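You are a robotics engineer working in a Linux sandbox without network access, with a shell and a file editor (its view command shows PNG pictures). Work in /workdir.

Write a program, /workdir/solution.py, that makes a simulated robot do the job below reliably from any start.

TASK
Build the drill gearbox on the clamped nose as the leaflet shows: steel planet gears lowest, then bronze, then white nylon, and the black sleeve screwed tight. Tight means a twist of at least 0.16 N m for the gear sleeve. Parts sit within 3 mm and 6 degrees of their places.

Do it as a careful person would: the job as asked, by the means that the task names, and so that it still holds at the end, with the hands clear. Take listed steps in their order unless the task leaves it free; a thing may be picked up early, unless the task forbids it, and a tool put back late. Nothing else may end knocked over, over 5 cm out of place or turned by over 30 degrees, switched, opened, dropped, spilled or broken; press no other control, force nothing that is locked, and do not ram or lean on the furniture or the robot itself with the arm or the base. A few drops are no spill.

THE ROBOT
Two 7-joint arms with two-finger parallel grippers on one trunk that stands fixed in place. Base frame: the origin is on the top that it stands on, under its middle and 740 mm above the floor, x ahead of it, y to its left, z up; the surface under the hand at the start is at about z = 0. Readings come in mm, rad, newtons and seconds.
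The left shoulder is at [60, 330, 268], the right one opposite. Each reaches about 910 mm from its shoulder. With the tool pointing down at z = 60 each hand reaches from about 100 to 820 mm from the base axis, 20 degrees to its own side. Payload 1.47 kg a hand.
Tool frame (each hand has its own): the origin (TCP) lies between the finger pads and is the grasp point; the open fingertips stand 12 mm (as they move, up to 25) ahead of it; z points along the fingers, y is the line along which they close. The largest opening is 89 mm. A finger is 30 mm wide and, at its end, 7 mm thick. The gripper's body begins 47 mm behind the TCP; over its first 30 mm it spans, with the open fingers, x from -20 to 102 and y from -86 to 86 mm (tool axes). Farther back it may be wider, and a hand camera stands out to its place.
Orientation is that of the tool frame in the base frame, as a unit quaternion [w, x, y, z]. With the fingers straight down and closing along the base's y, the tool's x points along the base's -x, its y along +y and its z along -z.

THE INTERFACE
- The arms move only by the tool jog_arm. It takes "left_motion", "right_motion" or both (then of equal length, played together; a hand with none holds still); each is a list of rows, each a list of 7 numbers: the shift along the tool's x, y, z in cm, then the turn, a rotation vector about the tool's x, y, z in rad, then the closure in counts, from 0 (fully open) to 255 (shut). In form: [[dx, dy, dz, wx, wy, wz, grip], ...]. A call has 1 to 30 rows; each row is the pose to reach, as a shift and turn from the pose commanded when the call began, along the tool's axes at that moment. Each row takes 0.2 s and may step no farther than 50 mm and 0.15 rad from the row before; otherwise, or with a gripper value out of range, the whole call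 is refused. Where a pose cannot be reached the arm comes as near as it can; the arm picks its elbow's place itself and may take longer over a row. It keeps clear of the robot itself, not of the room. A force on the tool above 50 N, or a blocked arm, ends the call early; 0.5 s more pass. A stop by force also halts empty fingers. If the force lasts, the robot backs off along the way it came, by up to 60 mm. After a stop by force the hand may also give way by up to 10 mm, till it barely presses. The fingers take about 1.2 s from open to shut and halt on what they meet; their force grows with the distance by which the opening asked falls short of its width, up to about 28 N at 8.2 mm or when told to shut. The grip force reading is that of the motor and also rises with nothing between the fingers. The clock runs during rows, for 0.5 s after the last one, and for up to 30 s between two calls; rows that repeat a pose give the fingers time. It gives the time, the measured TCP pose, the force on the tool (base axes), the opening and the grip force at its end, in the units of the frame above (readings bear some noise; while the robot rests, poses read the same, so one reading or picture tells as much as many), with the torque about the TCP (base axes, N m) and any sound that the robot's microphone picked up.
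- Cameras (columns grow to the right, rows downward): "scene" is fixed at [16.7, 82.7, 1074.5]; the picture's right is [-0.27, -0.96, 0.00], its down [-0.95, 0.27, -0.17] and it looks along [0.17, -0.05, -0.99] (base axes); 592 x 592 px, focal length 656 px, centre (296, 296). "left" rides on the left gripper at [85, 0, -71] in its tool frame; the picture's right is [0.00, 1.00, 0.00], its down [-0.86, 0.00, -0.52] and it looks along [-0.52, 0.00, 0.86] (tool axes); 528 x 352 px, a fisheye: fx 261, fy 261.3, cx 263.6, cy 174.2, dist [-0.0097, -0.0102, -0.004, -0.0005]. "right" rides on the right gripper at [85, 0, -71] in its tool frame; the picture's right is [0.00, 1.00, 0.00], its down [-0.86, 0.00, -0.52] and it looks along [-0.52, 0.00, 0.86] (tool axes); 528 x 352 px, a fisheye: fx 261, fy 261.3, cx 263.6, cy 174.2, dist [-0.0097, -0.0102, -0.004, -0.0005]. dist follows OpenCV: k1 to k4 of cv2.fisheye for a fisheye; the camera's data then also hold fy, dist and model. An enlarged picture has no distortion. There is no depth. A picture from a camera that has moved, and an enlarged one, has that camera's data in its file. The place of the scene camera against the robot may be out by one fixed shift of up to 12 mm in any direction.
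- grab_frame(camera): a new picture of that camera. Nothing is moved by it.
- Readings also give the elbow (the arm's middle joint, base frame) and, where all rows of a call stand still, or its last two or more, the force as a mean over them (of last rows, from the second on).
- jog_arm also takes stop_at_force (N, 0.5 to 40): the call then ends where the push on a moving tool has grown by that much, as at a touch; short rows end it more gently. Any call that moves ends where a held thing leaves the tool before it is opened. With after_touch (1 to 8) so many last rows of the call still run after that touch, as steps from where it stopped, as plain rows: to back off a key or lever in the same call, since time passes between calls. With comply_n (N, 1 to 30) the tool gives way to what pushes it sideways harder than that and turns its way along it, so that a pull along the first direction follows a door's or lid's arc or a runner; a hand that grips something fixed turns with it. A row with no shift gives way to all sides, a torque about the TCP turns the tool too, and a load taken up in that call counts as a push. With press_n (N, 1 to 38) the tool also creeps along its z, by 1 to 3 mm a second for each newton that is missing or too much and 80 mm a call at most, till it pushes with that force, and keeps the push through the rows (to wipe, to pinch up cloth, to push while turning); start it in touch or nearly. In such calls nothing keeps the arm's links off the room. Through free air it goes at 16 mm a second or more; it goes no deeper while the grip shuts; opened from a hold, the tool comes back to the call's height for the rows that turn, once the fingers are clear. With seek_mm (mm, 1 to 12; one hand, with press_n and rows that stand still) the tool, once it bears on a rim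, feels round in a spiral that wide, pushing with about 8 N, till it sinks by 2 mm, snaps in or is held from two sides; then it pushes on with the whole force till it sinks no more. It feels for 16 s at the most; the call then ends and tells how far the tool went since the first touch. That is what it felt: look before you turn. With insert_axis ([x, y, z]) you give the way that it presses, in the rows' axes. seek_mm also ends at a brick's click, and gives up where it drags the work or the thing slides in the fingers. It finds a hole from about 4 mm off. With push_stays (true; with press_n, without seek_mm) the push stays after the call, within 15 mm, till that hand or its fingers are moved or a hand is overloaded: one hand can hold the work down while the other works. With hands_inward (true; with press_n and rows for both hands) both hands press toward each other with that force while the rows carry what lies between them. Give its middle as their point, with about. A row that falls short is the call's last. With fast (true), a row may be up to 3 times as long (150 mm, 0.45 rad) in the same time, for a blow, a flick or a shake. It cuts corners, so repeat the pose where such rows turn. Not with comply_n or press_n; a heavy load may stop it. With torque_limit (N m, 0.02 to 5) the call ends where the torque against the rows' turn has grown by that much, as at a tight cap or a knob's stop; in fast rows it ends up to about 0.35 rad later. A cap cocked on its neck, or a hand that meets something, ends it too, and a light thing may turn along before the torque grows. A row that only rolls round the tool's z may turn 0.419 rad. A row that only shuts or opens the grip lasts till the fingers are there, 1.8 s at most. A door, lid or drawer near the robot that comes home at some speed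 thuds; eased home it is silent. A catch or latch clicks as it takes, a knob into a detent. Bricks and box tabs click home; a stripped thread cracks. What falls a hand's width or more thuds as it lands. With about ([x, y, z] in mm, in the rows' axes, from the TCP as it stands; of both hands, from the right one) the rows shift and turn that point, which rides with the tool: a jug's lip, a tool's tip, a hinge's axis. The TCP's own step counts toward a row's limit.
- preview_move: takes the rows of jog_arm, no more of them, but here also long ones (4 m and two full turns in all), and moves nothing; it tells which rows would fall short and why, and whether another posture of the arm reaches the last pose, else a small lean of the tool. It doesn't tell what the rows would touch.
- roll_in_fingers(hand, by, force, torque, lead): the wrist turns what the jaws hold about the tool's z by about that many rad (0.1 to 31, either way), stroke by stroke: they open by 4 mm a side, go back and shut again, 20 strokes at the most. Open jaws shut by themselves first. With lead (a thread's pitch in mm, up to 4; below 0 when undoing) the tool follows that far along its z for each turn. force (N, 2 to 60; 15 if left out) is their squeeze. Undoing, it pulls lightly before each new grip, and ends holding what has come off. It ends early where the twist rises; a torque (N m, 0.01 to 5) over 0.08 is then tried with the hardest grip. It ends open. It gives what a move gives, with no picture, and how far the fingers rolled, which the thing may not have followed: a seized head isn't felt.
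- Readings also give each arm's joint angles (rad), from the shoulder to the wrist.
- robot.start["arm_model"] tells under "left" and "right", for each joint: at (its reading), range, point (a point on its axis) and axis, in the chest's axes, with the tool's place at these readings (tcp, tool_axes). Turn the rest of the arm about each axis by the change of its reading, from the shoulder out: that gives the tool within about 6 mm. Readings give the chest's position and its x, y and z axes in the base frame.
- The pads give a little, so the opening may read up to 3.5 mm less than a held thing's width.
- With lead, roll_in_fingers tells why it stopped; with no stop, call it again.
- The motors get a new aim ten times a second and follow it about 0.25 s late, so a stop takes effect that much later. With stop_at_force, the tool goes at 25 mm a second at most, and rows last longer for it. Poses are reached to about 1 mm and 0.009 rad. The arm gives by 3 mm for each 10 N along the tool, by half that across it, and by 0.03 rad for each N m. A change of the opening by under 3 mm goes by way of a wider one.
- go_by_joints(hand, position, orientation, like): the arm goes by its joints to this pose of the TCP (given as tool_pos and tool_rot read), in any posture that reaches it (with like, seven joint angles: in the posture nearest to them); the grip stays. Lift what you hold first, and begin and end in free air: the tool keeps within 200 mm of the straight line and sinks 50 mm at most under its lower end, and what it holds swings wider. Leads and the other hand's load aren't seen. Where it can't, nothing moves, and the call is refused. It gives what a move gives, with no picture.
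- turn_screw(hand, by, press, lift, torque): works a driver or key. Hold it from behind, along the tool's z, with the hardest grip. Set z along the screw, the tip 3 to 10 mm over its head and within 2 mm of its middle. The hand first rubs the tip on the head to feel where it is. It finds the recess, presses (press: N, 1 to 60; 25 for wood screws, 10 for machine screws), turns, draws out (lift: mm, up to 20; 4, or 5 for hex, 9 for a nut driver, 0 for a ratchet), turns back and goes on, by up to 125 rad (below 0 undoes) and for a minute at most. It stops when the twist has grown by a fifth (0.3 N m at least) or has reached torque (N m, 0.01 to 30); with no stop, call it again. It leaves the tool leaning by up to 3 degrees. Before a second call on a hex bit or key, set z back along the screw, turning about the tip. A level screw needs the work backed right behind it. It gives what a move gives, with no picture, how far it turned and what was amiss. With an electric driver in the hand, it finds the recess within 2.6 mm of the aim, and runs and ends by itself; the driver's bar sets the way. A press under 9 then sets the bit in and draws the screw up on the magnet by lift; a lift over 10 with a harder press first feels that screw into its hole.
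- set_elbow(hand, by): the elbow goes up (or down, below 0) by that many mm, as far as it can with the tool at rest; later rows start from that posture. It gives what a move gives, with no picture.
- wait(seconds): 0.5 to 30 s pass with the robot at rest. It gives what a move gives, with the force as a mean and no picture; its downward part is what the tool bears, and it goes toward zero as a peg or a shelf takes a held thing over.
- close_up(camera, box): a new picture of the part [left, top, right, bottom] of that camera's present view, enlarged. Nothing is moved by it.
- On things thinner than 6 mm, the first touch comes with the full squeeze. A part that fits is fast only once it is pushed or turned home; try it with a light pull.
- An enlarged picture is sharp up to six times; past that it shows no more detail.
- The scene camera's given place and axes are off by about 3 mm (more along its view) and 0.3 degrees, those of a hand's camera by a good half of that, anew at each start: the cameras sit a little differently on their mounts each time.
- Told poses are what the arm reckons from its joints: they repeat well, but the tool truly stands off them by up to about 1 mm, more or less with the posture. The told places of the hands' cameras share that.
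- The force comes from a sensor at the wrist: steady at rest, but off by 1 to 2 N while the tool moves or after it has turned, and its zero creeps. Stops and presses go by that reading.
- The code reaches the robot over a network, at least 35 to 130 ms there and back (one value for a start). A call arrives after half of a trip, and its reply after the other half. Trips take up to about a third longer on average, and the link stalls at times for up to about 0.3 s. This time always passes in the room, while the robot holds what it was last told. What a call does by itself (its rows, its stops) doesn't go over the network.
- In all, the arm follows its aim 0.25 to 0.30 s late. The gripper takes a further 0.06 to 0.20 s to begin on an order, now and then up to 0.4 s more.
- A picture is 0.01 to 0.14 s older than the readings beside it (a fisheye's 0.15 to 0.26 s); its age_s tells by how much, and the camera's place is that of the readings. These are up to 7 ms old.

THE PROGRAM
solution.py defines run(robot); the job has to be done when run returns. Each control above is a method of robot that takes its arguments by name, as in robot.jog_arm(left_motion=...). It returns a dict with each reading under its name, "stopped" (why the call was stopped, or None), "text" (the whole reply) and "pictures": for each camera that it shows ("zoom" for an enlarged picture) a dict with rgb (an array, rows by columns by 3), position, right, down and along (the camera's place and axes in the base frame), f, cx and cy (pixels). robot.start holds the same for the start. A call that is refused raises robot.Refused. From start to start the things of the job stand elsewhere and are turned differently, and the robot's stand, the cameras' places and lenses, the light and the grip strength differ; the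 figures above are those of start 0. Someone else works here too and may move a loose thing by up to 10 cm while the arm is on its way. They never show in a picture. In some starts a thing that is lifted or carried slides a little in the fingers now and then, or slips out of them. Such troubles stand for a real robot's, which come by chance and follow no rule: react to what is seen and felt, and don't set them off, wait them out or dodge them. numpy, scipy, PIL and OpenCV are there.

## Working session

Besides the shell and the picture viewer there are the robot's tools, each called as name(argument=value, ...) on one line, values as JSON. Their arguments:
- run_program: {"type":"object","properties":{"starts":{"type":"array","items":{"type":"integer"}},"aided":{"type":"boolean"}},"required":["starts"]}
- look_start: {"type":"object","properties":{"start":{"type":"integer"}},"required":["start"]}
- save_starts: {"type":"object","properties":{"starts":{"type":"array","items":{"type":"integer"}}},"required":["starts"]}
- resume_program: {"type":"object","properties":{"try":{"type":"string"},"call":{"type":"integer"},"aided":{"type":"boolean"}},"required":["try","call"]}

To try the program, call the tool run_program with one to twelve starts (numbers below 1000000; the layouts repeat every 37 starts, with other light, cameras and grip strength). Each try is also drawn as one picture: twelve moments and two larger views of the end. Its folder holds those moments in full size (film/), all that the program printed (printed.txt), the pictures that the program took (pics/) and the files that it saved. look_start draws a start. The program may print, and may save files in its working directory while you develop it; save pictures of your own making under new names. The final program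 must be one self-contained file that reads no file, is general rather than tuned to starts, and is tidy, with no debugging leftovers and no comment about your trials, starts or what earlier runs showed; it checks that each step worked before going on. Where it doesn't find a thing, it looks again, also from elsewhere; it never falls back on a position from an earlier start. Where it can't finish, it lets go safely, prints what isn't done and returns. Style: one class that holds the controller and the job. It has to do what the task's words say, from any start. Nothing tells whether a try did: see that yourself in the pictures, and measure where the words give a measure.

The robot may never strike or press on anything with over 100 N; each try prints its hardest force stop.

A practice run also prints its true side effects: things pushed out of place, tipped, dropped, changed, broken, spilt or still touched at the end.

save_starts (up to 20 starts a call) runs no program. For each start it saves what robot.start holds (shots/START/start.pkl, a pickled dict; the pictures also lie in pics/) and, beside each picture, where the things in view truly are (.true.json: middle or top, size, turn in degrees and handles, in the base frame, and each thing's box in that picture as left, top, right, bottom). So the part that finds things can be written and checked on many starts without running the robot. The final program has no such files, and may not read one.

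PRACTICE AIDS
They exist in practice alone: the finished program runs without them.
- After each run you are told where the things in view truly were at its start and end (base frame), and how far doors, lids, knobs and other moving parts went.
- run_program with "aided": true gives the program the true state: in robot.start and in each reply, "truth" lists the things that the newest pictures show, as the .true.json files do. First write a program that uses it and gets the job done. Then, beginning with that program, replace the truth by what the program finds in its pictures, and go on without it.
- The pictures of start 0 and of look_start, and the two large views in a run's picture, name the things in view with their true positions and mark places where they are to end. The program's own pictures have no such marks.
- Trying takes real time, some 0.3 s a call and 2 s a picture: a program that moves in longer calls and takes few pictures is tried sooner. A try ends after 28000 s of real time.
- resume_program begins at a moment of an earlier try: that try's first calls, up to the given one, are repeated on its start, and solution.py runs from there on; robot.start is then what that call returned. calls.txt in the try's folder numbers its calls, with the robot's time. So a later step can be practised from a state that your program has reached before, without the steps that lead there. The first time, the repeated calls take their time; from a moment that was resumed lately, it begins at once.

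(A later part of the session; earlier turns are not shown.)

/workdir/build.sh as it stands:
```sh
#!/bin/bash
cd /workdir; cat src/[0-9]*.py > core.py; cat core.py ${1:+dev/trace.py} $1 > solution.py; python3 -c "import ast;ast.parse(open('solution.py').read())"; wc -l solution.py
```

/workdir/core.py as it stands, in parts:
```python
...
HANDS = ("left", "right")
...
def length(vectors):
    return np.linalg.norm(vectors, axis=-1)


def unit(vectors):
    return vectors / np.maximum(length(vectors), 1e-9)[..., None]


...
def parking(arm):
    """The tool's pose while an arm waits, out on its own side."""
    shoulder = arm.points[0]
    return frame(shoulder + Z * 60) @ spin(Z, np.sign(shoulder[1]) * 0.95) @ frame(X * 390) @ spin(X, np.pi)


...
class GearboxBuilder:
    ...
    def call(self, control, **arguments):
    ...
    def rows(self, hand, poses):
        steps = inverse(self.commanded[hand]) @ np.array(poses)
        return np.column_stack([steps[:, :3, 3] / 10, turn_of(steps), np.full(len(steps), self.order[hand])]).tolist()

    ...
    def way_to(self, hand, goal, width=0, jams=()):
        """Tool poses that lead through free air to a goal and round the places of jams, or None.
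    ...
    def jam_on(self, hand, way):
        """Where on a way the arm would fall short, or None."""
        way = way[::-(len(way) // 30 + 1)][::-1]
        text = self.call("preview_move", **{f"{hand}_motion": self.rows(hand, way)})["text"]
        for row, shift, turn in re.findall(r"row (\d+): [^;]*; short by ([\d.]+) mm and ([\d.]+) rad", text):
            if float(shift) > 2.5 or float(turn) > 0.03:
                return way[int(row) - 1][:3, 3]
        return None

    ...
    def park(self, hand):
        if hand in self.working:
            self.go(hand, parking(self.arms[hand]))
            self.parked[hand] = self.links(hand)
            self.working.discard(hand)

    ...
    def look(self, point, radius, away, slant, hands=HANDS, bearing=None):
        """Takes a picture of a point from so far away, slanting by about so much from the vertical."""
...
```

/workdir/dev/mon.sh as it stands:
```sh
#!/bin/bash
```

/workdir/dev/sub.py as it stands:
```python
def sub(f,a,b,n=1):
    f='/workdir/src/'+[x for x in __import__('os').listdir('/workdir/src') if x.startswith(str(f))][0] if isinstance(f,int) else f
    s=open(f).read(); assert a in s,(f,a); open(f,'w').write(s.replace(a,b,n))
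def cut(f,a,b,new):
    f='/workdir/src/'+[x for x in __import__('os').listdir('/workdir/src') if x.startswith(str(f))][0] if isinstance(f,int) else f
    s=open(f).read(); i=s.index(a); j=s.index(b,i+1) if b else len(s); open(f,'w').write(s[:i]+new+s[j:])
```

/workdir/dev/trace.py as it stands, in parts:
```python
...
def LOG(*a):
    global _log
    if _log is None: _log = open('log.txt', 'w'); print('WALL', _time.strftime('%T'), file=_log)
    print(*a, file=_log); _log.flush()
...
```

run_program(starts=[41,42,43,47,48,49,50,52,53,55,56,57])

```text
start 41: the program ran to its end; ended at 18 s after 13 calls; force stops 0; side effects: none; picture: runs/034_start41/film.png
truly, at the start (base frame, mm): output spindle middle [165.0, -244.0, 27.0], turned 109.0 degrees; steel planet gear middle [113.0, 31.0, 5.0], turned -101.0 degrees; steel planet gear middle [276.0, -24.0, 5.0], turned -26.0 degrees; steel planet gear middle [292.0, 124.0, 5.0], turned -40.0 degrees; planet carrier middle [260.0, -193.0, 23.0], turned 126.0 degrees; bronze planet gear middle [412.0, 25.0, 5.0], turned 39.0 degrees; bronze planet gear middle [327.0, 63.0, 5.0], turned -52.0 degrees; bronze planet gear middle [304.0, 200.0, 5.0], turned -121.0 degrees; planet carrier middle [133.0, -30.0, 11.0], turned -52.0 degrees; nylon planet gear middle [190.0, 117.0, 5.0], turned 102.0 degrees; nylon planet gear middle [240.0, -62.0, 5.0], turned 80.0 degrees; nylon planet gear middle [408.0, 98.0, 5.0], turned -162.0 degrees; ring gear middle [234.0, 295.0, 22.0], turned 15.0 degrees; thrust washer middle [318.0, -122.0, 27.0], turned 90.0 degrees; drill motor middle [349.0, 147.0, 38.0], turned -84.0 degrees; gear sleeve middle [326.0, 295.0, 29.0], turned 56.0 degrees
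truly, at the end (base frame, mm): output spindle middle [165.0, -244.0, 27.0], turned 109.0 degrees; steel planet gear middle [113.0, 31.0, 5.0], turned -101.0 degrees; steel planet gear middle [276.0, -24.0, 5.0], turned -26.0 degrees; steel planet gear middle [292.0, 124.0, 5.0], turned -40.0 degrees; planet carrier middle [260.0, -193.0, 23.0], turned 126.0 degrees; bronze planet gear middle [412.0, 25.0, 5.0], turned 39.0 degrees; bronze planet gear middle [327.0, 63.0, 5.0], turned -52.0 degrees; bronze planet gear middle [304.0, 200.0, 5.0], turned -121.0 degrees; planet carrier middle [133.0, -30.0, 11.0], turned -52.0 degrees; nylon planet gear middle [190.0, 117.0, 5.0], turned 102.0 degrees; nylon planet gear middle [240.0, -62.0, 5.0], turned 80.0 degrees; nylon planet gear middle [408.0, 98.0, 5.0], turned -162.0 degrees; ring gear middle [234.0, 295.0, 22.0], turned 15.0 degrees; thrust washer middle [318.0, -122.0, 27.0], turned 90.0 degrees; drill motor middle [349.0, 147.0, 38.0], turned -84.0 degrees; gear sleeve middle [326.0, 295.0, 29.0], turned 56.0 degrees
Not done (there is no free way for the hand): spindle, steel gear, steel gear, steel gear, carrier, bronze gear, bronze gear, bronze gear, carrier, nylon gear, nylon gear, nylon gear, ring, washer, motor, sleeve, tightening the sleeve.
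The hands aren't clear: there is no free way for the hand.
The hands aren't clear: there is no free way for the hand.

start 42: the program ran to its end; ended at 20 s after 8 calls; force stops 0; side effects: none; picture: runs/034_start42/film.png
truly, at the start (base frame, mm): output spindle middle [160.0, 36.0, 27.0], turned -37.0 degrees; steel planet gear middle [177.0, 105.0, 5.0], turned -65.0 degrees; steel planet gear middle [212.0, 77.0, 5.0], turned 51.0 degrees; steel planet gear middle [109.0, 37.0, 5.0], turned -170.0 degrees; planet carrier middle [387.0, -280.0, 23.0], turned -158.0 degrees; bronze planet gear middle [124.0, -84.0, 5.0], turned -77.0 degrees; bronze planet gear middle [265.0, 104.0, 5.0], turned -45.0 degrees; bronze planet gear middle [291.0, -20.0, 5.0], turned 141.0 degrees; planet carrier middle [111.0, -65.0, 11.0], turned -149.0 degrees; nylon planet gear middle [304.0, 277.0, 5.0], turned -38.0 degrees; nylon planet gear middle [320.0, -89.0, 5.0], turned -177.0 degrees; nylon planet gear middle [289.0, 166.0, 5.0], turned 161.0 degrees; ring gear middle [191.0, 196.0, 22.0], turned 147.0 degrees; thrust washer middle [295.0, -193.0, 27.0], turned 80.0 degrees; drill motor middle [344.0, -22.0, 38.0], turned 0.0 degrees; gear sleeve middle [28.0, 112.0, 29.0], turned -7.0 degrees
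truly, at the end (base frame, mm): output spindle middle [160.0, 36.0, 27.0], turned -37.0 degrees; steel planet gear middle [177.0, 105.0, 5.0], turned -65.0 degrees; steel planet gear middle [212.0, 77.0, 5.0], turned 51.0 degrees; steel planet gear middle [109.0, 37.0, 5.0], turned -170.0 degrees; planet carrier middle [387.0, -280.0, 23.0], turned -158.0 degrees; bronze planet gear middle [124.0, -84.0, 5.0], turned -77.0 degrees; bronze planet gear middle [265.0, 104.0, 5.0], turned -45.0 degrees; bronze planet gear middle [291.0, -20.0, 5.0], turned 141.0 degrees; planet carrier middle [111.0, -65.0, 11.0], turned -149.0 degrees; nylon planet gear middle [304.0, 277.0, 5.0], turned -38.0 degrees; nylon planet gear middle [320.0, -89.0, 5.0], turned -177.0 degrees; nylon planet gear middle [289.0, 166.0, 5.0], turned 161.0 degrees; ring gear middle [191.0, 196.0, 22.0], turned 147.0 degrees; thrust washer middle [295.0, -193.0, 27.0], turned 80.0 degrees; drill motor middle [344.0, -22.0, 38.0], turned 0.0 degrees; gear sleeve middle [28.0, 112.0, 29.0], turned -7.0 degrees
Not done (there is no free way for the hand): spindle, steel gear, steel gear, steel gear, carrier, bronze gear, bronze gear, bronze gear, carrier, nylon gear, nylon gear, nylon gear, ring, washer, motor, sleeve, tightening the sleeve.
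The hands aren't clear: there is no free way for the hand.

start 43: the program ran to its end; ended at 29 s after 10 calls; force stops 0; side effects: none; picture: runs/034_start43/film.png
truly, at the start (base frame, mm): output spindle middle [229.0, -91.0, 27.0], turned -144.0 degrees; steel planet gear middle [249.0, 125.0, 5.0], turned 33.0 degrees; steel planet gear middle [325.0, 69.0, 5.0], turned -56.0 degrees; steel planet gear middle [111.0, 54.0, 5.0], turned 34.0 degrees; planet carrier middle [378.0, -4.0, 11.0], turned 137.0 degrees; bronze planet gear middle [298.0, 211.0, 5.0], turned 177.0 degrees; bronze planet gear middle [321.0, 13.0, 5.0], turned 131.0 degrees; bronze planet gear middle [247.0, 50.0, 5.0], turned -172.0 degrees; planet carrier middle [350.0, -84.0, 11.0], turned -128.0 degrees; nylon planet gear middle [156.0, -49.0, 5.0], turned -1.0 degrees; nylon planet gear middle [265.0, 11.0, 5.0], turned 164.0 degrees; nylon planet gear middle [86.0, -49.0, 5.0], turned 7.0 degrees; ring gear middle [87.0, 230.0, 22.0], turned 169.0 degrees; thrust washer middle [270.0, -155.0, 27.0], turned 90.0 degrees; drill motor middle [232.0, -300.0, 38.0], turned -22.0 degrees; gear sleeve middle [399.0, 188.0, 29.0], turned -165.0 degrees
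truly, at the end (base frame, mm): output spindle middle [229.0, -91.0, 27.0], turned -144.0 degrees; steel planet gear middle [249.0, 125.0, 5.0], turned 33.0 degrees; steel planet gear middle [325.0, 69.0, 5.0], turned -56.0 degrees; steel planet gear middle [111.0, 54.0, 5.0], turned 34.0 degrees; planet carrier middle [378.0, -4.0, 11.0], turned 137.0 degrees; bronze planet gear middle [298.0, 211.0, 5.0], turned 177.0 degrees; bronze planet gear middle [321.0, 13.0, 5.0], turned 131.0 degrees; bronze planet gear middle [247.0, 50.0, 5.0], turned -172.0 degrees; planet carrier middle [350.0, -84.0, 11.0], turned -128.0 degrees; nylon planet gear middle [156.0, -49.0, 5.0], turned -1.0 degrees; nylon planet gear middle [265.0, 11.0, 5.0], turned 164.0 degrees; nylon planet gear middle [86.0, -49.0, 5.0], turned 7.0 degrees; ring gear middle [87.0, 230.0, 22.0], turned 169.0 degrees; thrust washer middle [270.0, -155.0, 27.0], turned 90.0 degrees; drill motor middle [232.0, -300.0, 38.0], turned -22.0 degrees; gear sleeve middle [399.0, 188.0, 29.0], turned -165.0 degrees
Not done (there is no free way for the hand): spindle, steel gear, steel gear, steel gear, carrier, bronze gear, bronze gear, bronze gear, carrier, nylon gear, nylon gear, nylon gear, ring, washer, motor, sleeve, tightening the sleeve.
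The hands aren't clear: there is no free way for the hand.
The hands aren't clear: there is no free way for the hand.

start 47: the program ran to its end; ended at 19 s after 8 calls; force stops 0; side effects: none; picture: runs/034_start47/film.png
truly, at the start (base frame, mm): output spindle middle [238.0, 1.0, 14.0], turned -73.0 degrees; steel planet gear middle [315.0, 16.0, 5.0], turned 56.0 degrees; steel planet gear middle [89.0, 243.0, 5.0], turned 2.0 degrees; steel planet gear middle [307.0, 139.0, 5.0], turned -91.0 degrees; planet carrier middle [124.0, 86.0, 11.0], turned -24.0 degrees; bronze planet gear middle [115.0, 187.0, 5.0], turned -141.0 degrees; bronze planet gear middle [260.0, 177.0, 5.0], turned -109.0 degrees; bronze planet gear middle [213.0, 171.0, 5.0], turned -36.0 degrees; planet carrier middle [389.0, 63.0, 11.0], turned -179.0 degrees; nylon planet gear middle [270.0, 9.0, 5.0], turned -14.0 degrees; nylon planet gear middle [235.0, 283.0, 5.0], turned 123.0 degrees; nylon planet gear middle [293.0, 252.0, 5.0], turned -48.0 degrees; ring gear middle [395.0, 183.0, 22.0], turned -126.0 degrees; thrust washer middle [277.0, -75.0, 27.0], turned 89.0 degrees; drill motor middle [105.0, -151.0, 38.0], turned -92.0 degrees; gear sleeve middle [319.0, 323.0, 29.0], turned -23.0 degrees
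truly, at the end (base frame, mm): output spindle middle [238.0, 1.0, 14.0], turned -73.0 degrees; steel planet gear middle [315.0, 16.0, 5.0], turned 56.0 degrees; steel planet gear middle [89.0, 243.0, 5.0], turned 2.0 degrees; steel planet gear middle [307.0, 139.0, 5.0], turned -91.0 degrees; planet carrier middle [124.0, 86.0, 11.0], turned -24.0 degrees; bronze planet gear middle [115.0, 187.0, 5.0], turned -141.0 degrees; bronze planet gear middle [260.0, 177.0, 5.0], turned -109.0 degrees; bronze planet gear middle [213.0, 171.0, 5.0], turned -36.0 degrees; planet carrier middle [389.0, 63.0, 11.0], turned -179.0 degrees; nylon planet gear middle [270.0, 9.0, 5.0], turned -14.0 degrees; nylon planet gear middle [235.0, 283.0, 5.0], turned 123.0 degrees; nylon planet gear middle [293.0, 252.0, 5.0], turned -48.0 degrees; ring gear middle [395.0, 183.0, 22.0], turned -126.0 degrees; thrust washer middle [277.0, -75.0, 27.0], turned 89.0 degrees; drill motor middle [105.0, -151.0, 38.0], turned -92.0 degrees; gear sleeve middle [319.0, 323.0, 29.0], turned -23.0 degrees
Not done (there is no free way for the hand): spindle, steel gear, steel gear, steel gear, carrier, bronze gear, bronze gear, bronze gear, carrier, nylon gear, nylon gear, nylon gear, ring, washer, motor, sleeve, tightening the sleeve.
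The hands aren't clear: there is no free way for the hand.

start 48: the program ran to its end; ended at 26 s after 10 calls; force stops 0; side effects: none; picture: runs/034_start48/film.png
truly, at the start (base frame, mm): output spindle middle [168.0, -100.0, 27.0], turned 49.0 degrees; steel planet gear middle [126.0, 16.0, 5.0], turned -43.0 degrees; steel planet gear middle [67.0, -124.0, 5.0], turned 175.0 degrees; steel planet gear middle [302.0, 201.0, 5.0], turned 58.0 degrees; planet carrier middle [315.0, -408.0, 11.0], turned -9.0 degrees; bronze planet gear middle [241.0, -215.0, 5.0], turned 146.0 degrees; bronze planet gear middle [328.0, -143.0, 5.0], turned -174.0 degrees; bronze planet gear middle [204.0, -197.0, 5.0], turned 125.0 degrees; planet carrier middle [414.0, -186.0, 11.0], turned 102.0 degrees; nylon planet gear middle [195.0, 18.0, 5.0], turned 119.0 degrees; nylon planet gear middle [337.0, 202.0, 5.0], turned -99.0 degrees; nylon planet gear middle [198.0, 159.0, 5.0], turned 42.0 degrees; ring gear middle [321.0, 66.0, 22.0], turned 89.0 degrees; thrust washer middle [292.0, -280.0, 27.0], turned 87.0 degrees; drill motor middle [146.0, -181.0, 38.0], turned 75.0 degrees; gear sleeve middle [118.0, 191.0, 29.0], turned -81.0 degrees
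truly, at the end (base frame, mm): output spindle middle [168.0, -100.0, 27.0], turned 49.0 degrees; steel planet gear middle [126.0, 16.0, 5.0], turned -43.0 degrees; steel planet gear middle [67.0, -124.0, 5.0], turned 175.0 degrees; steel planet gear middle [302.0, 201.0, 5.0], turned 58.0 degrees; planet carrier middle [315.0, -408.0, 11.0], turned -9.0 degrees; bronze planet gear middle [241.0, -215.0, 5.0], turned 146.0 degrees; bronze planet gear middle [328.0, -143.0, 5.0], turned -174.0 degrees; bronze planet gear middle [204.0, -197.0, 5.0], turned 125.0 degrees; planet carrier middle [414.0, -186.0, 11.0], turned 102.0 degrees; nylon planet gear middle [195.0, 18.0, 5.0], turned 119.0 degrees; nylon planet gear middle [337.0, 202.0, 5.0], turned -99.0 degrees; nylon planet gear middle [198.0, 159.0, 5.0], turned 42.0 degrees; ring gear middle [321.0, 66.0, 22.0], turned 89.0 degrees; thrust washer middle [292.0, -280.0, 27.0], turned 87.0 degrees; drill motor middle [146.0, -181.0, 38.0], turned 75.0 degrees; gear sleeve middle [118.0, 191.0, 29.0], turned -81.0 degrees
Not done (there is no free way for the hand): spindle, steel gear, steel gear, steel gear, carrier, bronze gear, bronze gear, bronze gear, carrier, nylon gear, nylon gear, nylon gear, ring, washer, motor, sleeve, tightening the sleeve.
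The hands aren't clear: there is no free way for the hand.
The hands aren't clear: there is no free way for the hand.

start 49: the program ran to its end; ended at 21 s after 8 calls; force stops 0; side effects: none; picture: runs/034_start49/film.png
truly, at the start (base frame, mm): output spindle middle [156.0, -52.0, 27.0], turned -130.0 degrees; steel planet gear middle [379.0, 141.0, 5.0], turned -76.0 degrees; steel planet gear middle [309.0, 272.0, 5.0], turned -146.0 degrees; steel planet gear middle [194.0, 99.0, 5.0], turned -41.0 degrees; planet carrier middle [122.0, 52.0, 11.0], turned 169.0 degrees; bronze planet gear middle [274.0, 70.0, 5.0], turned 153.0 degrees; bronze planet gear middle [273.0, 118.0, 5.0], turned 44.0 degrees; bronze planet gear middle [320.0, 168.0, 5.0], turned 166.0 degrees; planet carrier middle [116.0, -175.0, 11.0], turned 22.0 degrees; nylon planet gear middle [282.0, 211.0, 5.0], turned 113.0 degrees; nylon planet gear middle [66.0, 103.0, 5.0], turned -143.0 degrees; nylon planet gear middle [406.0, -111.0, 5.0], turned -144.0 degrees; ring gear middle [341.0, -25.0, 22.0], turned 168.0 degrees; thrust washer middle [310.0, -187.0, 27.0], turned 82.0 degrees; drill motor middle [400.0, -278.0, 50.0], turned 116.0 degrees; gear sleeve middle [34.0, 200.0, 29.0], turned 46.0 degrees
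truly, at the end (base frame, mm): output spindle middle [156.0, -52.0, 27.0], turned -130.0 degrees; steel planet gear middle [379.0, 141.0, 5.0], turned -76.0 degrees; steel planet gear middle [309.0, 272.0, 5.0], turned -146.0 degrees; steel planet gear middle [194.0, 99.0, 5.0], turned -41.0 degrees; planet carrier middle [122.0, 52.0, 11.0], turned 169.0 degrees; bronze planet gear middle [274.0, 70.0, 5.0], turned 153.0 degrees; bronze planet gear middle [273.0, 118.0, 5.0], turned 44.0 degrees; bronze planet gear middle [320.0, 168.0, 5.0], turned 166.0 degrees; planet carrier middle [116.0, -175.0, 11.0], turned 22.0 degrees; nylon planet gear middle [282.0, 211.0, 5.0], turned 113.0 degrees; nylon planet gear middle [66.0, 103.0, 5.0], turned -143.0 degrees; nylon planet gear middle [406.0, -111.0, 5.0], turned -144.0 degrees; ring gear middle [341.0, -25.0, 22.0], turned 168.0 degrees; thrust washer middle [310.0, -187.0, 27.0], turned 82.0 degrees; drill motor middle [400.0, -278.0, 50.0], turned 116.0 degrees; gear sleeve middle [34.0, 200.0, 29.0], turned 46.0 degrees
Not done (there is no free way for the hand): spindle, steel gear, steel gear, steel gear, carrier, bronze gear, bronze gear, bronze gear, carrier, nylon gear, nylon gear, nylon gear, ring, washer, motor, sleeve, tightening the sleeve.
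The hands aren't clear: there is no free way for the hand.

start 50: the program ran to its end; ended at 25 s after 10 calls; force stops 0; side effects: none; picture: runs/034_start50/film.png
truly, at the start (base frame, mm): output spindle middle [210.0, 96.0, 27.0], turned 33.0 degrees; steel planet gear middle [23.0, -141.0, 5.0], turned 39.0 degrees; steel planet gear middle [161.0, -45.0, 5.0], turned -10.0 degrees; steel planet gear middle [284.0, 22.0, 5.0], turned -108.0 degrees; planet carrier middle [106.0, -127.0, 11.0], turned 77.0 degrees; bronze planet gear middle [82.0, -80.0, 5.0], turned 33.0 degrees; bronze planet gear middle [452.0, 140.0, 5.0], turned -105.0 degrees; bronze planet gear middle [44.0, -103.0, 5.0], turned 90.0 degrees; planet carrier middle [409.0, -99.0, 11.0], turned 158.0 degrees; nylon planet gear middle [280.0, 178.0, 5.0], turned 162.0 degrees; nylon planet gear middle [154.0, -10.0, 5.0], turned 139.0 degrees; nylon planet gear middle [323.0, -128.0, 5.0], turned -121.0 degrees; ring gear middle [340.0, 36.0, 22.0], turned -17.0 degrees; thrust washer middle [325.0, -213.0, 27.0], turned 85.0 degrees; drill motor middle [314.0, -377.0, 35.0], turned 19.0 degrees; gear sleeve middle [380.0, 192.0, 29.0], turned 75.0 degrees
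truly, at the end (base frame, mm): output spindle middle [210.0, 96.0, 27.0], turned 33.0 degrees; steel planet gear middle [23.0, -141.0, 5.0], turned 39.0 degrees; steel planet gear middle [161.0, -45.0, 5.0], turned -10.0 degrees; steel planet gear middle [284.0, 22.0, 5.0], turned -108.0 degrees; planet carrier middle [106.0, -127.0, 11.0], turned 77.0 degrees; bronze planet gear middle [82.0, -80.0, 5.0], turned 33.0 degrees; bronze planet gear middle [452.0, 140.0, 5.0], turned -105.0 degrees; bronze planet gear middle [44.0, -103.0, 5.0], turned 90.0 degrees; planet carrier middle [409.0, -99.0, 11.0], turned 158.0 degrees; nylon planet gear middle [280.0, 178.0, 5.0], turned 162.0 degrees; nylon planet gear middle [154.0, -10.0, 5.0], turned 139.0 degrees; nylon planet gear middle [323.0, -128.0, 5.0], turned -121.0 degrees; ring gear middle [340.0, 36.0, 22.0], turned -17.0 degrees; thrust washer middle [325.0, -213.0, 27.0], turned 85.0 degrees; drill motor middle [314.0, -377.0, 35.0], turned 19.0 degrees; gear sleeve middle [380.0, 192.0, 29.0], turned 75.0 degrees
Not done (there is no free way for the hand): spindle, steel gear, steel gear, steel gear, carrier, bronze gear, bronze gear, bronze gear, carrier, nylon gear, nylon gear, nylon gear, ring, washer, motor, sleeve, tightening the sleeve.
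The hands aren't clear: there is no free way for the hand.

start 52: the program ran to its end; ended at 24 s after 8 calls; force stops 0; side effects: none; picture: runs/034_start52/film.png
truly, at the start (base frame, mm): output spindle middle [111.0, -22.0, 27.0], turned 123.0 degrees; steel planet gear middle [125.0, 220.0, 5.0], turned 156.0 degrees; steel planet gear middle [173.0, 478.0, 5.0], turned 177.0 degrees; steel planet gear middle [195.0, 279.0, 5.0], turned -96.0 degrees; planet carrier middle [396.0, 69.0, 11.0], turned -170.0 degrees; bronze planet gear middle [267.0, 453.0, 5.0], turned 1.0 degrees; bronze planet gear middle [82.0, 207.0, 5.0], turned 138.0 degrees; bronze planet gear middle [412.0, 233.0, 5.0], turned 127.0 degrees; planet carrier middle [259.0, -98.0, 11.0], turned -26.0 degrees; nylon planet gear middle [71.0, 144.0, 5.0], turned -24.0 degrees; nylon planet gear middle [317.0, 139.0, 5.0], turned -170.0 degrees; nylon planet gear middle [342.0, 528.0, 5.0], turned -4.0 degrees; ring gear middle [310.0, 218.0, 22.0], turned -102.0 degrees; thrust washer middle [263.0, 46.0, 27.0], turned 90.0 degrees; drill motor middle [137.0, 143.0, 22.0], turned -13.0 degrees; gear sleeve middle [280.0, 364.0, 29.0], turned -168.0 degrees
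truly, at the end (base frame, mm): output spindle middle [111.0, -22.0, 27.0], turned 123.0 degrees; steel planet gear middle [125.0, 220.0, 5.0], turned 156.0 degrees; steel planet gear middle [173.0, 478.0, 5.0], turned 177.0 degrees; steel planet gear middle [195.0, 279.0, 5.0], turned -96.0 degrees; planet carrier middle [396.0, 69.0, 11.0], turned -170.0 degrees; bronze planet gear middle [267.0, 453.0, 5.0], turned 1.0 degrees; bronze planet gear middle [82.0, 207.0, 5.0], turned 138.0 degrees; bronze planet gear middle [412.0, 233.0, 5.0], turned 127.0 degrees; planet carrier middle [259.0, -98.0, 11.0], turned -26.0 degrees; nylon planet gear middle [71.0, 144.0, 5.0], turned -24.0 degrees; nylon planet gear middle [317.0, 139.0, 5.0], turned -170.0 degrees; nylon planet gear middle [342.0, 528.0, 5.0], turned -4.0 degrees; ring gear middle [310.0, 218.0, 22.0], turned -102.0 degrees; thrust washer middle [263.0, 46.0, 27.0], turned 90.0 degrees; drill motor middle [137.0, 143.0, 22.0], turned -13.0 degrees; gear sleeve middle [280.0, 364.0, 29.0], turned -168.0 degrees
Not done (there is no free way for the hand): spindle, steel gear, steel gear, steel gear, carrier, bronze gear, bronze gear, bronze gear, carrier, nylon gear, nylon gear, nylon gear, ring, washer, motor, sleeve, tightening the sleeve.
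The hands aren't clear: there is no free way for the hand.

start 53: the program ran to its end; ended at 24 s after 10 calls; force stops 0; side effects: none; picture: runs/034_start53/film.png
truly, at the start (base frame, mm): output spindle middle [378.0, -107.0, 13.0], turned 159.0 degrees; steel planet gear middle [124.0, 164.0, 5.0], turned -79.0 degrees; steel planet gear middle [157.0, 144.0, 5.0], turned -147.0 degrees; steel planet gear middle [258.0, 80.0, 5.0], turned -170.0 degrees; planet carrier middle [330.0, -27.0, 11.0], turned 75.0 degrees; bronze planet gear middle [40.0, -93.0, 5.0], turned 89.0 degrees; bronze planet gear middle [139.0, 29.0, 5.0], turned 49.0 degrees; bronze planet gear middle [421.0, 50.0, 5.0], turned 164.0 degrees; planet carrier middle [261.0, -92.0, 11.0], turned -177.0 degrees; nylon planet gear middle [146.0, -54.0, 5.0], turned -61.0 degrees; nylon planet gear middle [58.0, -46.0, 5.0], turned -13.0 degrees; nylon planet gear middle [205.0, 208.0, 5.0], turned 28.0 degrees; ring gear middle [363.0, 159.0, 22.0], turned 68.0 degrees; thrust washer middle [300.0, -170.0, 27.0], turned 93.0 degrees; drill motor middle [117.0, -186.0, 38.0], turned 97.0 degrees; gear sleeve middle [381.0, 261.0, 29.0], turned -83.0 degrees
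truly, at the end (base frame, mm): output spindle middle [378.0, -107.0, 13.0], turned 159.0 degrees; steel planet gear middle [124.0, 164.0, 5.0], turned -79.0 degrees; steel planet gear middle [157.0, 144.0, 5.0], turned -147.0 degrees; steel planet gear middle [258.0, 80.0, 5.0], turned -170.0 degrees; planet carrier middle [330.0, -27.0, 11.0], turned 75.0 degrees; bronze planet gear middle [40.0, -93.0, 5.0], turned 89.0 degrees; bronze planet gear middle [139.0, 29.0, 5.0], turned 49.0 degrees; bronze planet gear middle [421.0, 50.0, 5.0], turned 164.0 degrees; planet carrier middle [261.0, -92.0, 11.0], turned -177.0 degrees; nylon planet gear middle [146.0, -54.0, 5.0], turned -61.0 degrees; nylon planet gear middle [58.0, -46.0, 5.0], turned -13.0 degrees; nylon planet gear middle [205.0, 208.0, 5.0], turned 28.0 degrees; ring gear middle [363.0, 159.0, 22.0], turned 68.0 degrees; thrust washer middle [300.0, -170.0, 27.0], turned 93.0 degrees; drill motor middle [117.0, -186.0, 38.0], turned 97.0 degrees; gear sleeve middle [381.0, 261.0, 29.0], turned -83.0 degrees
Not done (there is no free way for the hand): spindle, steel gear, steel gear, steel gear, carrier, bronze gear, bronze gear, bronze gear, carrier, nylon gear, nylon gear, nylon gear, ring, washer, motor, sleeve, tightening the sleeve.
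The hands aren't clear: there is no free way for the hand.
The hands aren't clear: there is no free way for the hand.

start 55: the program ran to its end; ended at 17 s after 6 calls; force stops 0; side effects: none; picture: runs/034_start55/film.png
truly, at the start (base frame, mm): output spindle middle [413.0, -44.0, 27.0], turned -17.0 degrees; steel planet gear middle [174.0, 12.0, 5.0], turned -59.0 degrees; steel planet gear middle [376.0, 83.0, 5.0], turned -16.0 degrees; planet carrier middle [133.0, -69.0, 11.0], turned 180.0 degrees; bronze planet gear middle [394.0, 16.0, 5.0], turned -57.0 degrees; bronze planet gear middle [298.0, 300.0, 5.0], turned 167.0 degrees; bronze planet gear middle [316.0, 118.0, 5.0], turned -25.0 degrees; planet carrier middle [299.0, -12.0, 11.0], turned -37.0 degrees; nylon planet gear middle [161.0, 176.0, 5.0], turned -51.0 degrees; nylon planet gear middle [355.0, 35.0, 5.0], turned -67.0 degrees; nylon planet gear middle [177.0, 64.0, 5.0], turned 93.0 degrees; ring gear middle [239.0, 105.0, 22.0], turned -123.0 degrees; thrust washer middle [248.0, -141.0, 27.0], turned 70.0 degrees; drill motor middle [109.0, -9.0, 38.0], turned -8.0 degrees; gear sleeve middle [232.0, 242.0, 29.0], turned 70.0 degrees; gearbox leaflet middle [558.0, -40.0, 133.0], turned -93.0 degrees
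truly, at the end (base frame, mm): output spindle middle [413.0, -44.0, 27.0], turned -17.0 degrees; steel planet gear middle [174.0, 12.0, 5.0], turned -59.0 degrees; steel planet gear middle [376.0, 83.0, 5.0], turned -16.0 degrees; planet carrier middle [133.0, -69.0, 11.0], turned 180.0 degrees; bronze planet gear middle [394.0, 16.0, 5.0], turned -57.0 degrees; bronze planet gear middle [298.0, 300.0, 5.0], turned 167.0 degrees; bronze planet gear middle [316.0, 118.0, 5.0], turned -25.0 degrees; planet carrier middle [299.0, -12.0, 11.0], turned -37.0 degrees; nylon planet gear middle [161.0, 176.0, 5.0], turned -51.0 degrees; nylon planet gear middle [355.0, 35.0, 5.0], turned -67.0 degrees; nylon planet gear middle [177.0, 64.0, 5.0], turned 93.0 degrees; ring gear middle [239.0, 105.0, 22.0], turned -123.0 degrees; thrust washer middle [248.0, -141.0, 27.0], turned 70.0 degrees; drill motor middle [109.0, -9.0, 38.0], turned -8.0 degrees; gear sleeve middle [232.0, 242.0, 29.0], turned 70.0 degrees; gearbox leaflet middle [558.0, -40.0, 133.0], turned -93.0 degrees
Not done (there is no free way for the hand): spindle, steel gear, steel gear, steel gear, carrier, bronze gear, bronze gear, bronze gear, carrier, nylon gear, nylon gear, nylon gear, ring, washer, motor, sleeve, tightening the sleeve.
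The hands aren't clear: there is no free way for the hand.

start 56: the program ran to its end; ended at 24 s after 10 calls; force stops 0; side effects: none; picture: runs/034_start56/film.png
truly, at the start (base frame, mm): output spindle middle [374.0, 110.0, 27.0], turned 69.0 degrees; steel planet gear middle [280.0, 419.0, 5.0], turned -35.0 degrees; steel planet gear middle [375.0, 58.0, 5.0], turned -137.0 degrees; steel planet gear middle [303.0, 14.0, 5.0], turned -109.0 degrees; planet carrier middle [408.0, -7.0, 11.0], turned 90.0 degrees; bronze planet gear middle [312.0, 67.0, 5.0], turned -62.0 degrees; bronze planet gear middle [290.0, 132.0, 5.0], turned 104.0 degrees; bronze planet gear middle [195.0, 335.0, 5.0], turned 149.0 degrees; planet carrier middle [149.0, 136.0, 11.0], turned 143.0 degrees; nylon planet gear middle [157.0, 191.0, 5.0], turned 9.0 degrees; nylon planet gear middle [105.0, 242.0, 5.0], turned -139.0 degrees; nylon planet gear middle [118.0, 20.0, 5.0], turned 127.0 degrees; ring gear middle [410.0, 267.0, 22.0], turned -98.0 degrees; thrust washer middle [208.0, -65.0, 27.0], turned 79.0 degrees; drill motor middle [364.0, -159.0, 21.0], turned 60.0 degrees; gear sleeve middle [219.0, 221.0, 29.0], turned -73.0 degrees
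truly, at the end (base frame, mm): output spindle middle [374.0, 110.0, 27.0], turned 69.0 degrees; steel planet gear middle [280.0, 419.0, 5.0], turned -35.0 degrees; steel planet gear middle [375.0, 58.0, 5.0], turned -137.0 degrees; steel planet gear middle [303.0, 14.0, 5.0], turned -109.0 degrees; planet carrier middle [408.0, -7.0, 11.0], turned 90.0 degrees; bronze planet gear middle [312.0, 67.0, 5.0], turned -62.0 degrees; bronze planet gear middle [290.0, 132.0, 5.0], turned 104.0 degrees; bronze planet gear middle [195.0, 335.0, 5.0], turned 149.0 degrees; planet carrier middle [149.0, 136.0, 11.0], turned 143.0 degrees; nylon planet gear middle [157.0, 191.0, 5.0], turned 9.0 degrees; nylon planet gear middle [105.0, 242.0, 5.0], turned -139.0 degrees; nylon planet gear middle [118.0, 20.0, 5.0], turned 127.0 degrees; ring gear middle [410.0, 267.0, 22.0], turned -98.0 degrees; thrust washer middle [208.0, -65.0, 27.0], turned 79.0 degrees; drill motor middle [364.0, -159.0, 21.0], turned 60.0 degrees; gear sleeve middle [219.0, 221.0, 29.0], turned -73.0 degrees
Not done (there is no free way for the hand): spindle, steel gear, steel gear, steel gear, carrier, bronze gear, bronze gear, bronze gear, carrier, nylon gear, nylon gear, nylon gear, ring, washer, motor, sleeve, tightening the sleeve.
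The hands aren't clear: there is no free way for the hand.

start 57: the program ran to its end; ended at 22 s after 8 calls; force stops 0; side effects: none; picture: runs/034_start57/film.png
truly, at the start (base frame, mm): output spindle middle [139.0, -197.0, 27.0], turned -111.0 degrees; steel planet gear middle [108.0, -171.0, 5.0], turned 108.0 degrees; steel planet gear middle [301.0, -129.0, 5.0], turned -160.0 degrees; steel planet gear middle [332.0, 105.0, 5.0], turned -174.0 degrees; planet carrier middle [375.0, -182.0, 11.0], turned 159.0 degrees; bronze planet gear middle [230.0, 188.0, 5.0], turned 167.0 degrees; bronze planet gear middle [94.0, -15.0, 5.0], turned 25.0 degrees; bronze planet gear middle [130.0, -281.0, 5.0], turned 96.0 degrees; planet carrier middle [349.0, -364.0, 11.0], turned 166.0 degrees; nylon planet gear middle [328.0, -80.0, 5.0], turned -8.0 degrees; nylon planet gear middle [160.0, -59.0, 5.0], turned -49.0 degrees; nylon planet gear middle [354.0, 44.0, 5.0], turned -113.0 degrees; ring gear middle [257.0, -14.0, 22.0], turned -119.0 degrees; thrust washer middle [266.0, -243.0, 27.0], turned 94.0 degrees; drill motor middle [443.0, -253.0, 21.0], turned 102.0 degrees; gear sleeve middle [133.0, 128.0, 29.0], turned -64.0 degrees
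truly, at the end (base frame, mm): output spindle middle [139.0, -197.0, 27.0], turned -111.0 degrees; steel planet gear middle [108.0, -171.0, 5.0], turned 108.0 degrees; steel planet gear middle [301.0, -129.0, 5.0], turned -160.0 degrees; steel planet gear middle [332.0, 105.0, 5.0], turned -174.0 degrees; planet carrier middle [375.0, -182.0, 11.0], turned 159.0 degrees; bronze planet gear middle [230.0, 188.0, 5.0], turned 167.0 degrees; bronze planet gear middle [94.0, -15.0, 5.0], turned 25.0 degrees; bronze planet gear middle [130.0, -281.0, 5.0], turned 96.0 degrees; planet carrier middle [349.0, -364.0, 11.0], turned 166.0 degrees; nylon planet gear middle [328.0, -80.0, 5.0], turned -8.0 degrees; nylon planet gear middle [160.0, -59.0, 5.0], turned -49.0 degrees; nylon planet gear middle [354.0, 44.0, 5.0], turned -113.0 degrees; ring gear middle [257.0, -14.0, 22.0], turned -119.0 degrees; thrust washer middle [266.0, -243.0, 27.0], turned 94.0 degrees; drill motor middle [443.0, -253.0, 21.0], turned 102.0 degrees; gear sleeve middle [133.0, 128.0, 29.0], turned -64.0 degrees
Not done (there is no free way for the hand): spindle, steel gear, steel gear, steel gear, carrier, bronze gear, bronze gear, bronze gear, carrier, nylon gear, nylon gear, nylon gear, ring, washer, motor, sleeve, tightening the sleeve.
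The hands aren't clear: there is no free way for the hand.
The hands aren't clear: there is no free way for the hand.
```

```bash
cd /workdir; cut -c1-330 runs/034_start55/log.txt | head -8; tail -3 /tmp/mon.log
```

```text
WALL 05:16:30
  #1 prev l n20 0.6s [456.3 457.4 326.5|tilt 0.0 yaw 180] F [0.0, 0.0, 0.0] Tz 0.0 w 88.8 0.0 q3 0.24 ['every row is in reach']
  #2 jog_ l n23 3.7s [287.3 646.6 328.0|tilt 0.1 yaw 54] F [0.0, 0.6, -0.9] Tz 0.01 w 88.8 0.0 q3 -0.34 
  #3 prev r n18 1.9s [460.1 50.8 268.2|tilt 0.0 yaw -180] F [0.1, 0.1, 0.0] Tz 0.0 w 88.8 0.0 q3 0.09 ["right hand would fall short: row 14, 15, 16, 17, 18 (row 14: the arm would meet the robot's body; short by 16.0 mm and 2.496 rad; another posture of the arm reaches the last pose)"]
  #4 prev r n20 2.0s [460.1 50.8 268.2|tilt 0.0 yaw -180] F [0.1, 0.1, 0.0] Tz 0.0 w 88.8 0.0 q3 0.09 ["right hand would fall short: row 15, 16, 17, 18, 19, 20 (row 15: the arm would meet the robot's body; short by 15.0 mm and 2.304 rad; another posture of the arm reaches the last pose)"]
  #5 prev r n18 5.7s [460.1 50.8 268.2|tilt 0.0 yaw -180] F [0.1, 0.1, 0.0] Tz 0.0 w 88.8 0.0 q3 0.09 ["right hand would fall short: row 14, 15, 16, 17, 18 (row 14: the arm would meet the robot's body; short by 16.0 mm and 2.496 rad; another posture of the arm reaches the last pose)"]
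  #6 prev r n20 1.9s [460.1 50.8 268.2|tilt 0.0 yaw -180] F [0.1, 0.1, 0.0] Tz 0.0 w 88.8 0.0 q3 0.09 ["right hand would fall short: row 15, 16, 17, 18, 19, 20 (row 15: the arm would meet the robot's body; short by 15.0 mm and 2.304 rad; another posture of the arm reaches the last pose)"]tail: cannot open '/tmp/mon.log' for reading: No such file or directory
```

```bash
cd /workdir; cat > /tmp/e.py <<'E'
from sub import *
sub(6,'''        text = self.call("preview_move", **{f"{hand}_motion": self.rows(hand, way)})["text"]
''','''        rows = np.array(self.rows(hand, way))
        for before, turn in zip(rows[:, 3:6], rows[1:, 3:6]):
            turn -= 2 * np.pi * unit(turn) * (length(turn - before) > np.pi)
        text = self.call("preview_move", **{f"{hand}_motion": rows.tolist()})["text"]
''')
E
./py /tmp/e.py; cat > dev/x2.py <<'E'
def run(robot):
    b = GearboxBuilder(robot)
    for hand in sorted(HANDS, key=lambda hand: b.way_to(hand, parking(b.arms[hand])) is None): b.park(hand)
    rng = np.random.default_rng(1); b.floor = 240
    for k in range(25):
        p = np.array([rng.uniform(-40, 450), rng.uniform(-450, 450), 6])
        v = b.look(p, 95, 430, 0.5, bearing=rng.uniform(0, 6.3)); LOG('look', p, v is not None)
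E
./build.sh dev/x2.py; setsid nohup /workdir/dev/mon.sh >/dev/null 2>&1 < /dev/null & sleep 1; cat /tmp/mon.log
```

```text
1850 solution.pycat: /tmp/mon.log: No such file or directory
```

run_program(starts=[55])

```text
start 55: the program ran to its end; ended at 266 s after 117 calls; force stops 0; side effects: none; picture: runs/035_start55/film.png
truly, at the start (base frame, mm): output spindle middle [413.0, -44.0, 27.0], turned -17.0 degrees; steel planet gear middle [174.0, 12.0, 5.0], turned -59.0 degrees; steel planet gear middle [376.0, 83.0, 5.0], turned -16.0 degrees; planet carrier middle [133.0, -69.0, 11.0], turned 180.0 degrees; bronze planet gear middle [394.0, 16.0, 5.0], turned -57.0 degrees; bronze planet gear middle [298.0, 300.0, 5.0], turned 167.0 degrees; bronze planet gear middle [316.0, 118.0, 5.0], turned -25.0 degrees; planet carrier middle [299.0, -12.0, 11.0], turned -37.0 degrees; nylon planet gear middle [161.0, 176.0, 5.0], turned -51.0 degrees; nylon planet gear middle [355.0, 35.0, 5.0], turned -67.0 degrees; nylon planet gear middle [177.0, 64.0, 5.0], turned 93.0 degrees; ring gear middle [239.0, 105.0, 22.0], turned -123.0 degrees; thrust washer middle [248.0, -141.0, 27.0], turned 70.0 degrees; drill motor middle [109.0, -9.0, 38.0], turned -8.0 degrees; gear sleeve middle [232.0, 242.0, 29.0], turned 70.0 degrees; gearbox leaflet middle [558.0, -40.0, 133.0], turned -93.0 degrees
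truly, at the end (base frame, mm): output spindle middle [413.0, -44.0, 27.0], turned -17.0 degrees; steel planet gear middle [174.0, 12.0, 5.0], turned -59.0 degrees; steel planet gear middle [376.0, 83.0, 5.0], turned -16.0 degrees; planet carrier middle [133.0, -69.0, 11.0], turned 180.0 degrees; bronze planet gear middle [394.0, 16.0, 5.0], turned -57.0 degrees; bronze planet gear middle [298.0, 300.0, 5.0], turned 167.0 degrees; bronze planet gear middle [316.0, 118.0, 5.0], turned -25.0 degrees; planet carrier middle [299.0, -12.0, 11.0], turned -37.0 degrees; nylon planet gear middle [161.0, 176.0, 5.0], turned -51.0 degrees; nylon planet gear middle [355.0, 35.0, 5.0], turned -67.0 degrees; nylon planet gear middle [177.0, 64.0, 5.0], turned 93.0 degrees; ring gear middle [239.0, 105.0, 22.0], turned -123.0 degrees; thrust washer middle [248.0, -141.0, 27.0], turned 70.0 degrees; drill motor middle [109.0, -9.0, 38.0], turned -8.0 degrees; gear sleeve middle [232.0, 242.0, 29.0], turned 70.0 degrees; thumb nut middle [200.0, -596.0, 139.0], turned -90.0 degrees
```

```bash
cd /workdir; grep -E "short|False" runs/035_start55/log.txt | cut -c1-330 | sed 's/F \[.*q3/q3/' | head -12; grep -c prev runs/035_start55/log.txt; grep -c look runs/035_start55/log.txt; ls -la dev/mon.sh; bash -x dev/mon.sh & sleep 1; kill %1; cat /tmp/mon.log
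```

```text
look [-20.6   25.73   6.  ] False
look [ 32.48 287.66   6.  ] False
41
25
-rwxr-xr-x 1 agent agent 221 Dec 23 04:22 dev/mon.sh
05:23:41 353 3630 load 0.13+ true
++ date +%T
++ free -m
++ awk 'NR==2{print $3,$7}'
++ grep '[r]obot_link'
++ ps -eo rss,args
++ awk '{printf "%d ",$1/1024}'
+ echo 05:23:41 353 3630 load 0.13
+ sleep 30
```

```bash
cd /workdir; ./build.sh dev/full.py
```

```text
1843 solution.py
```

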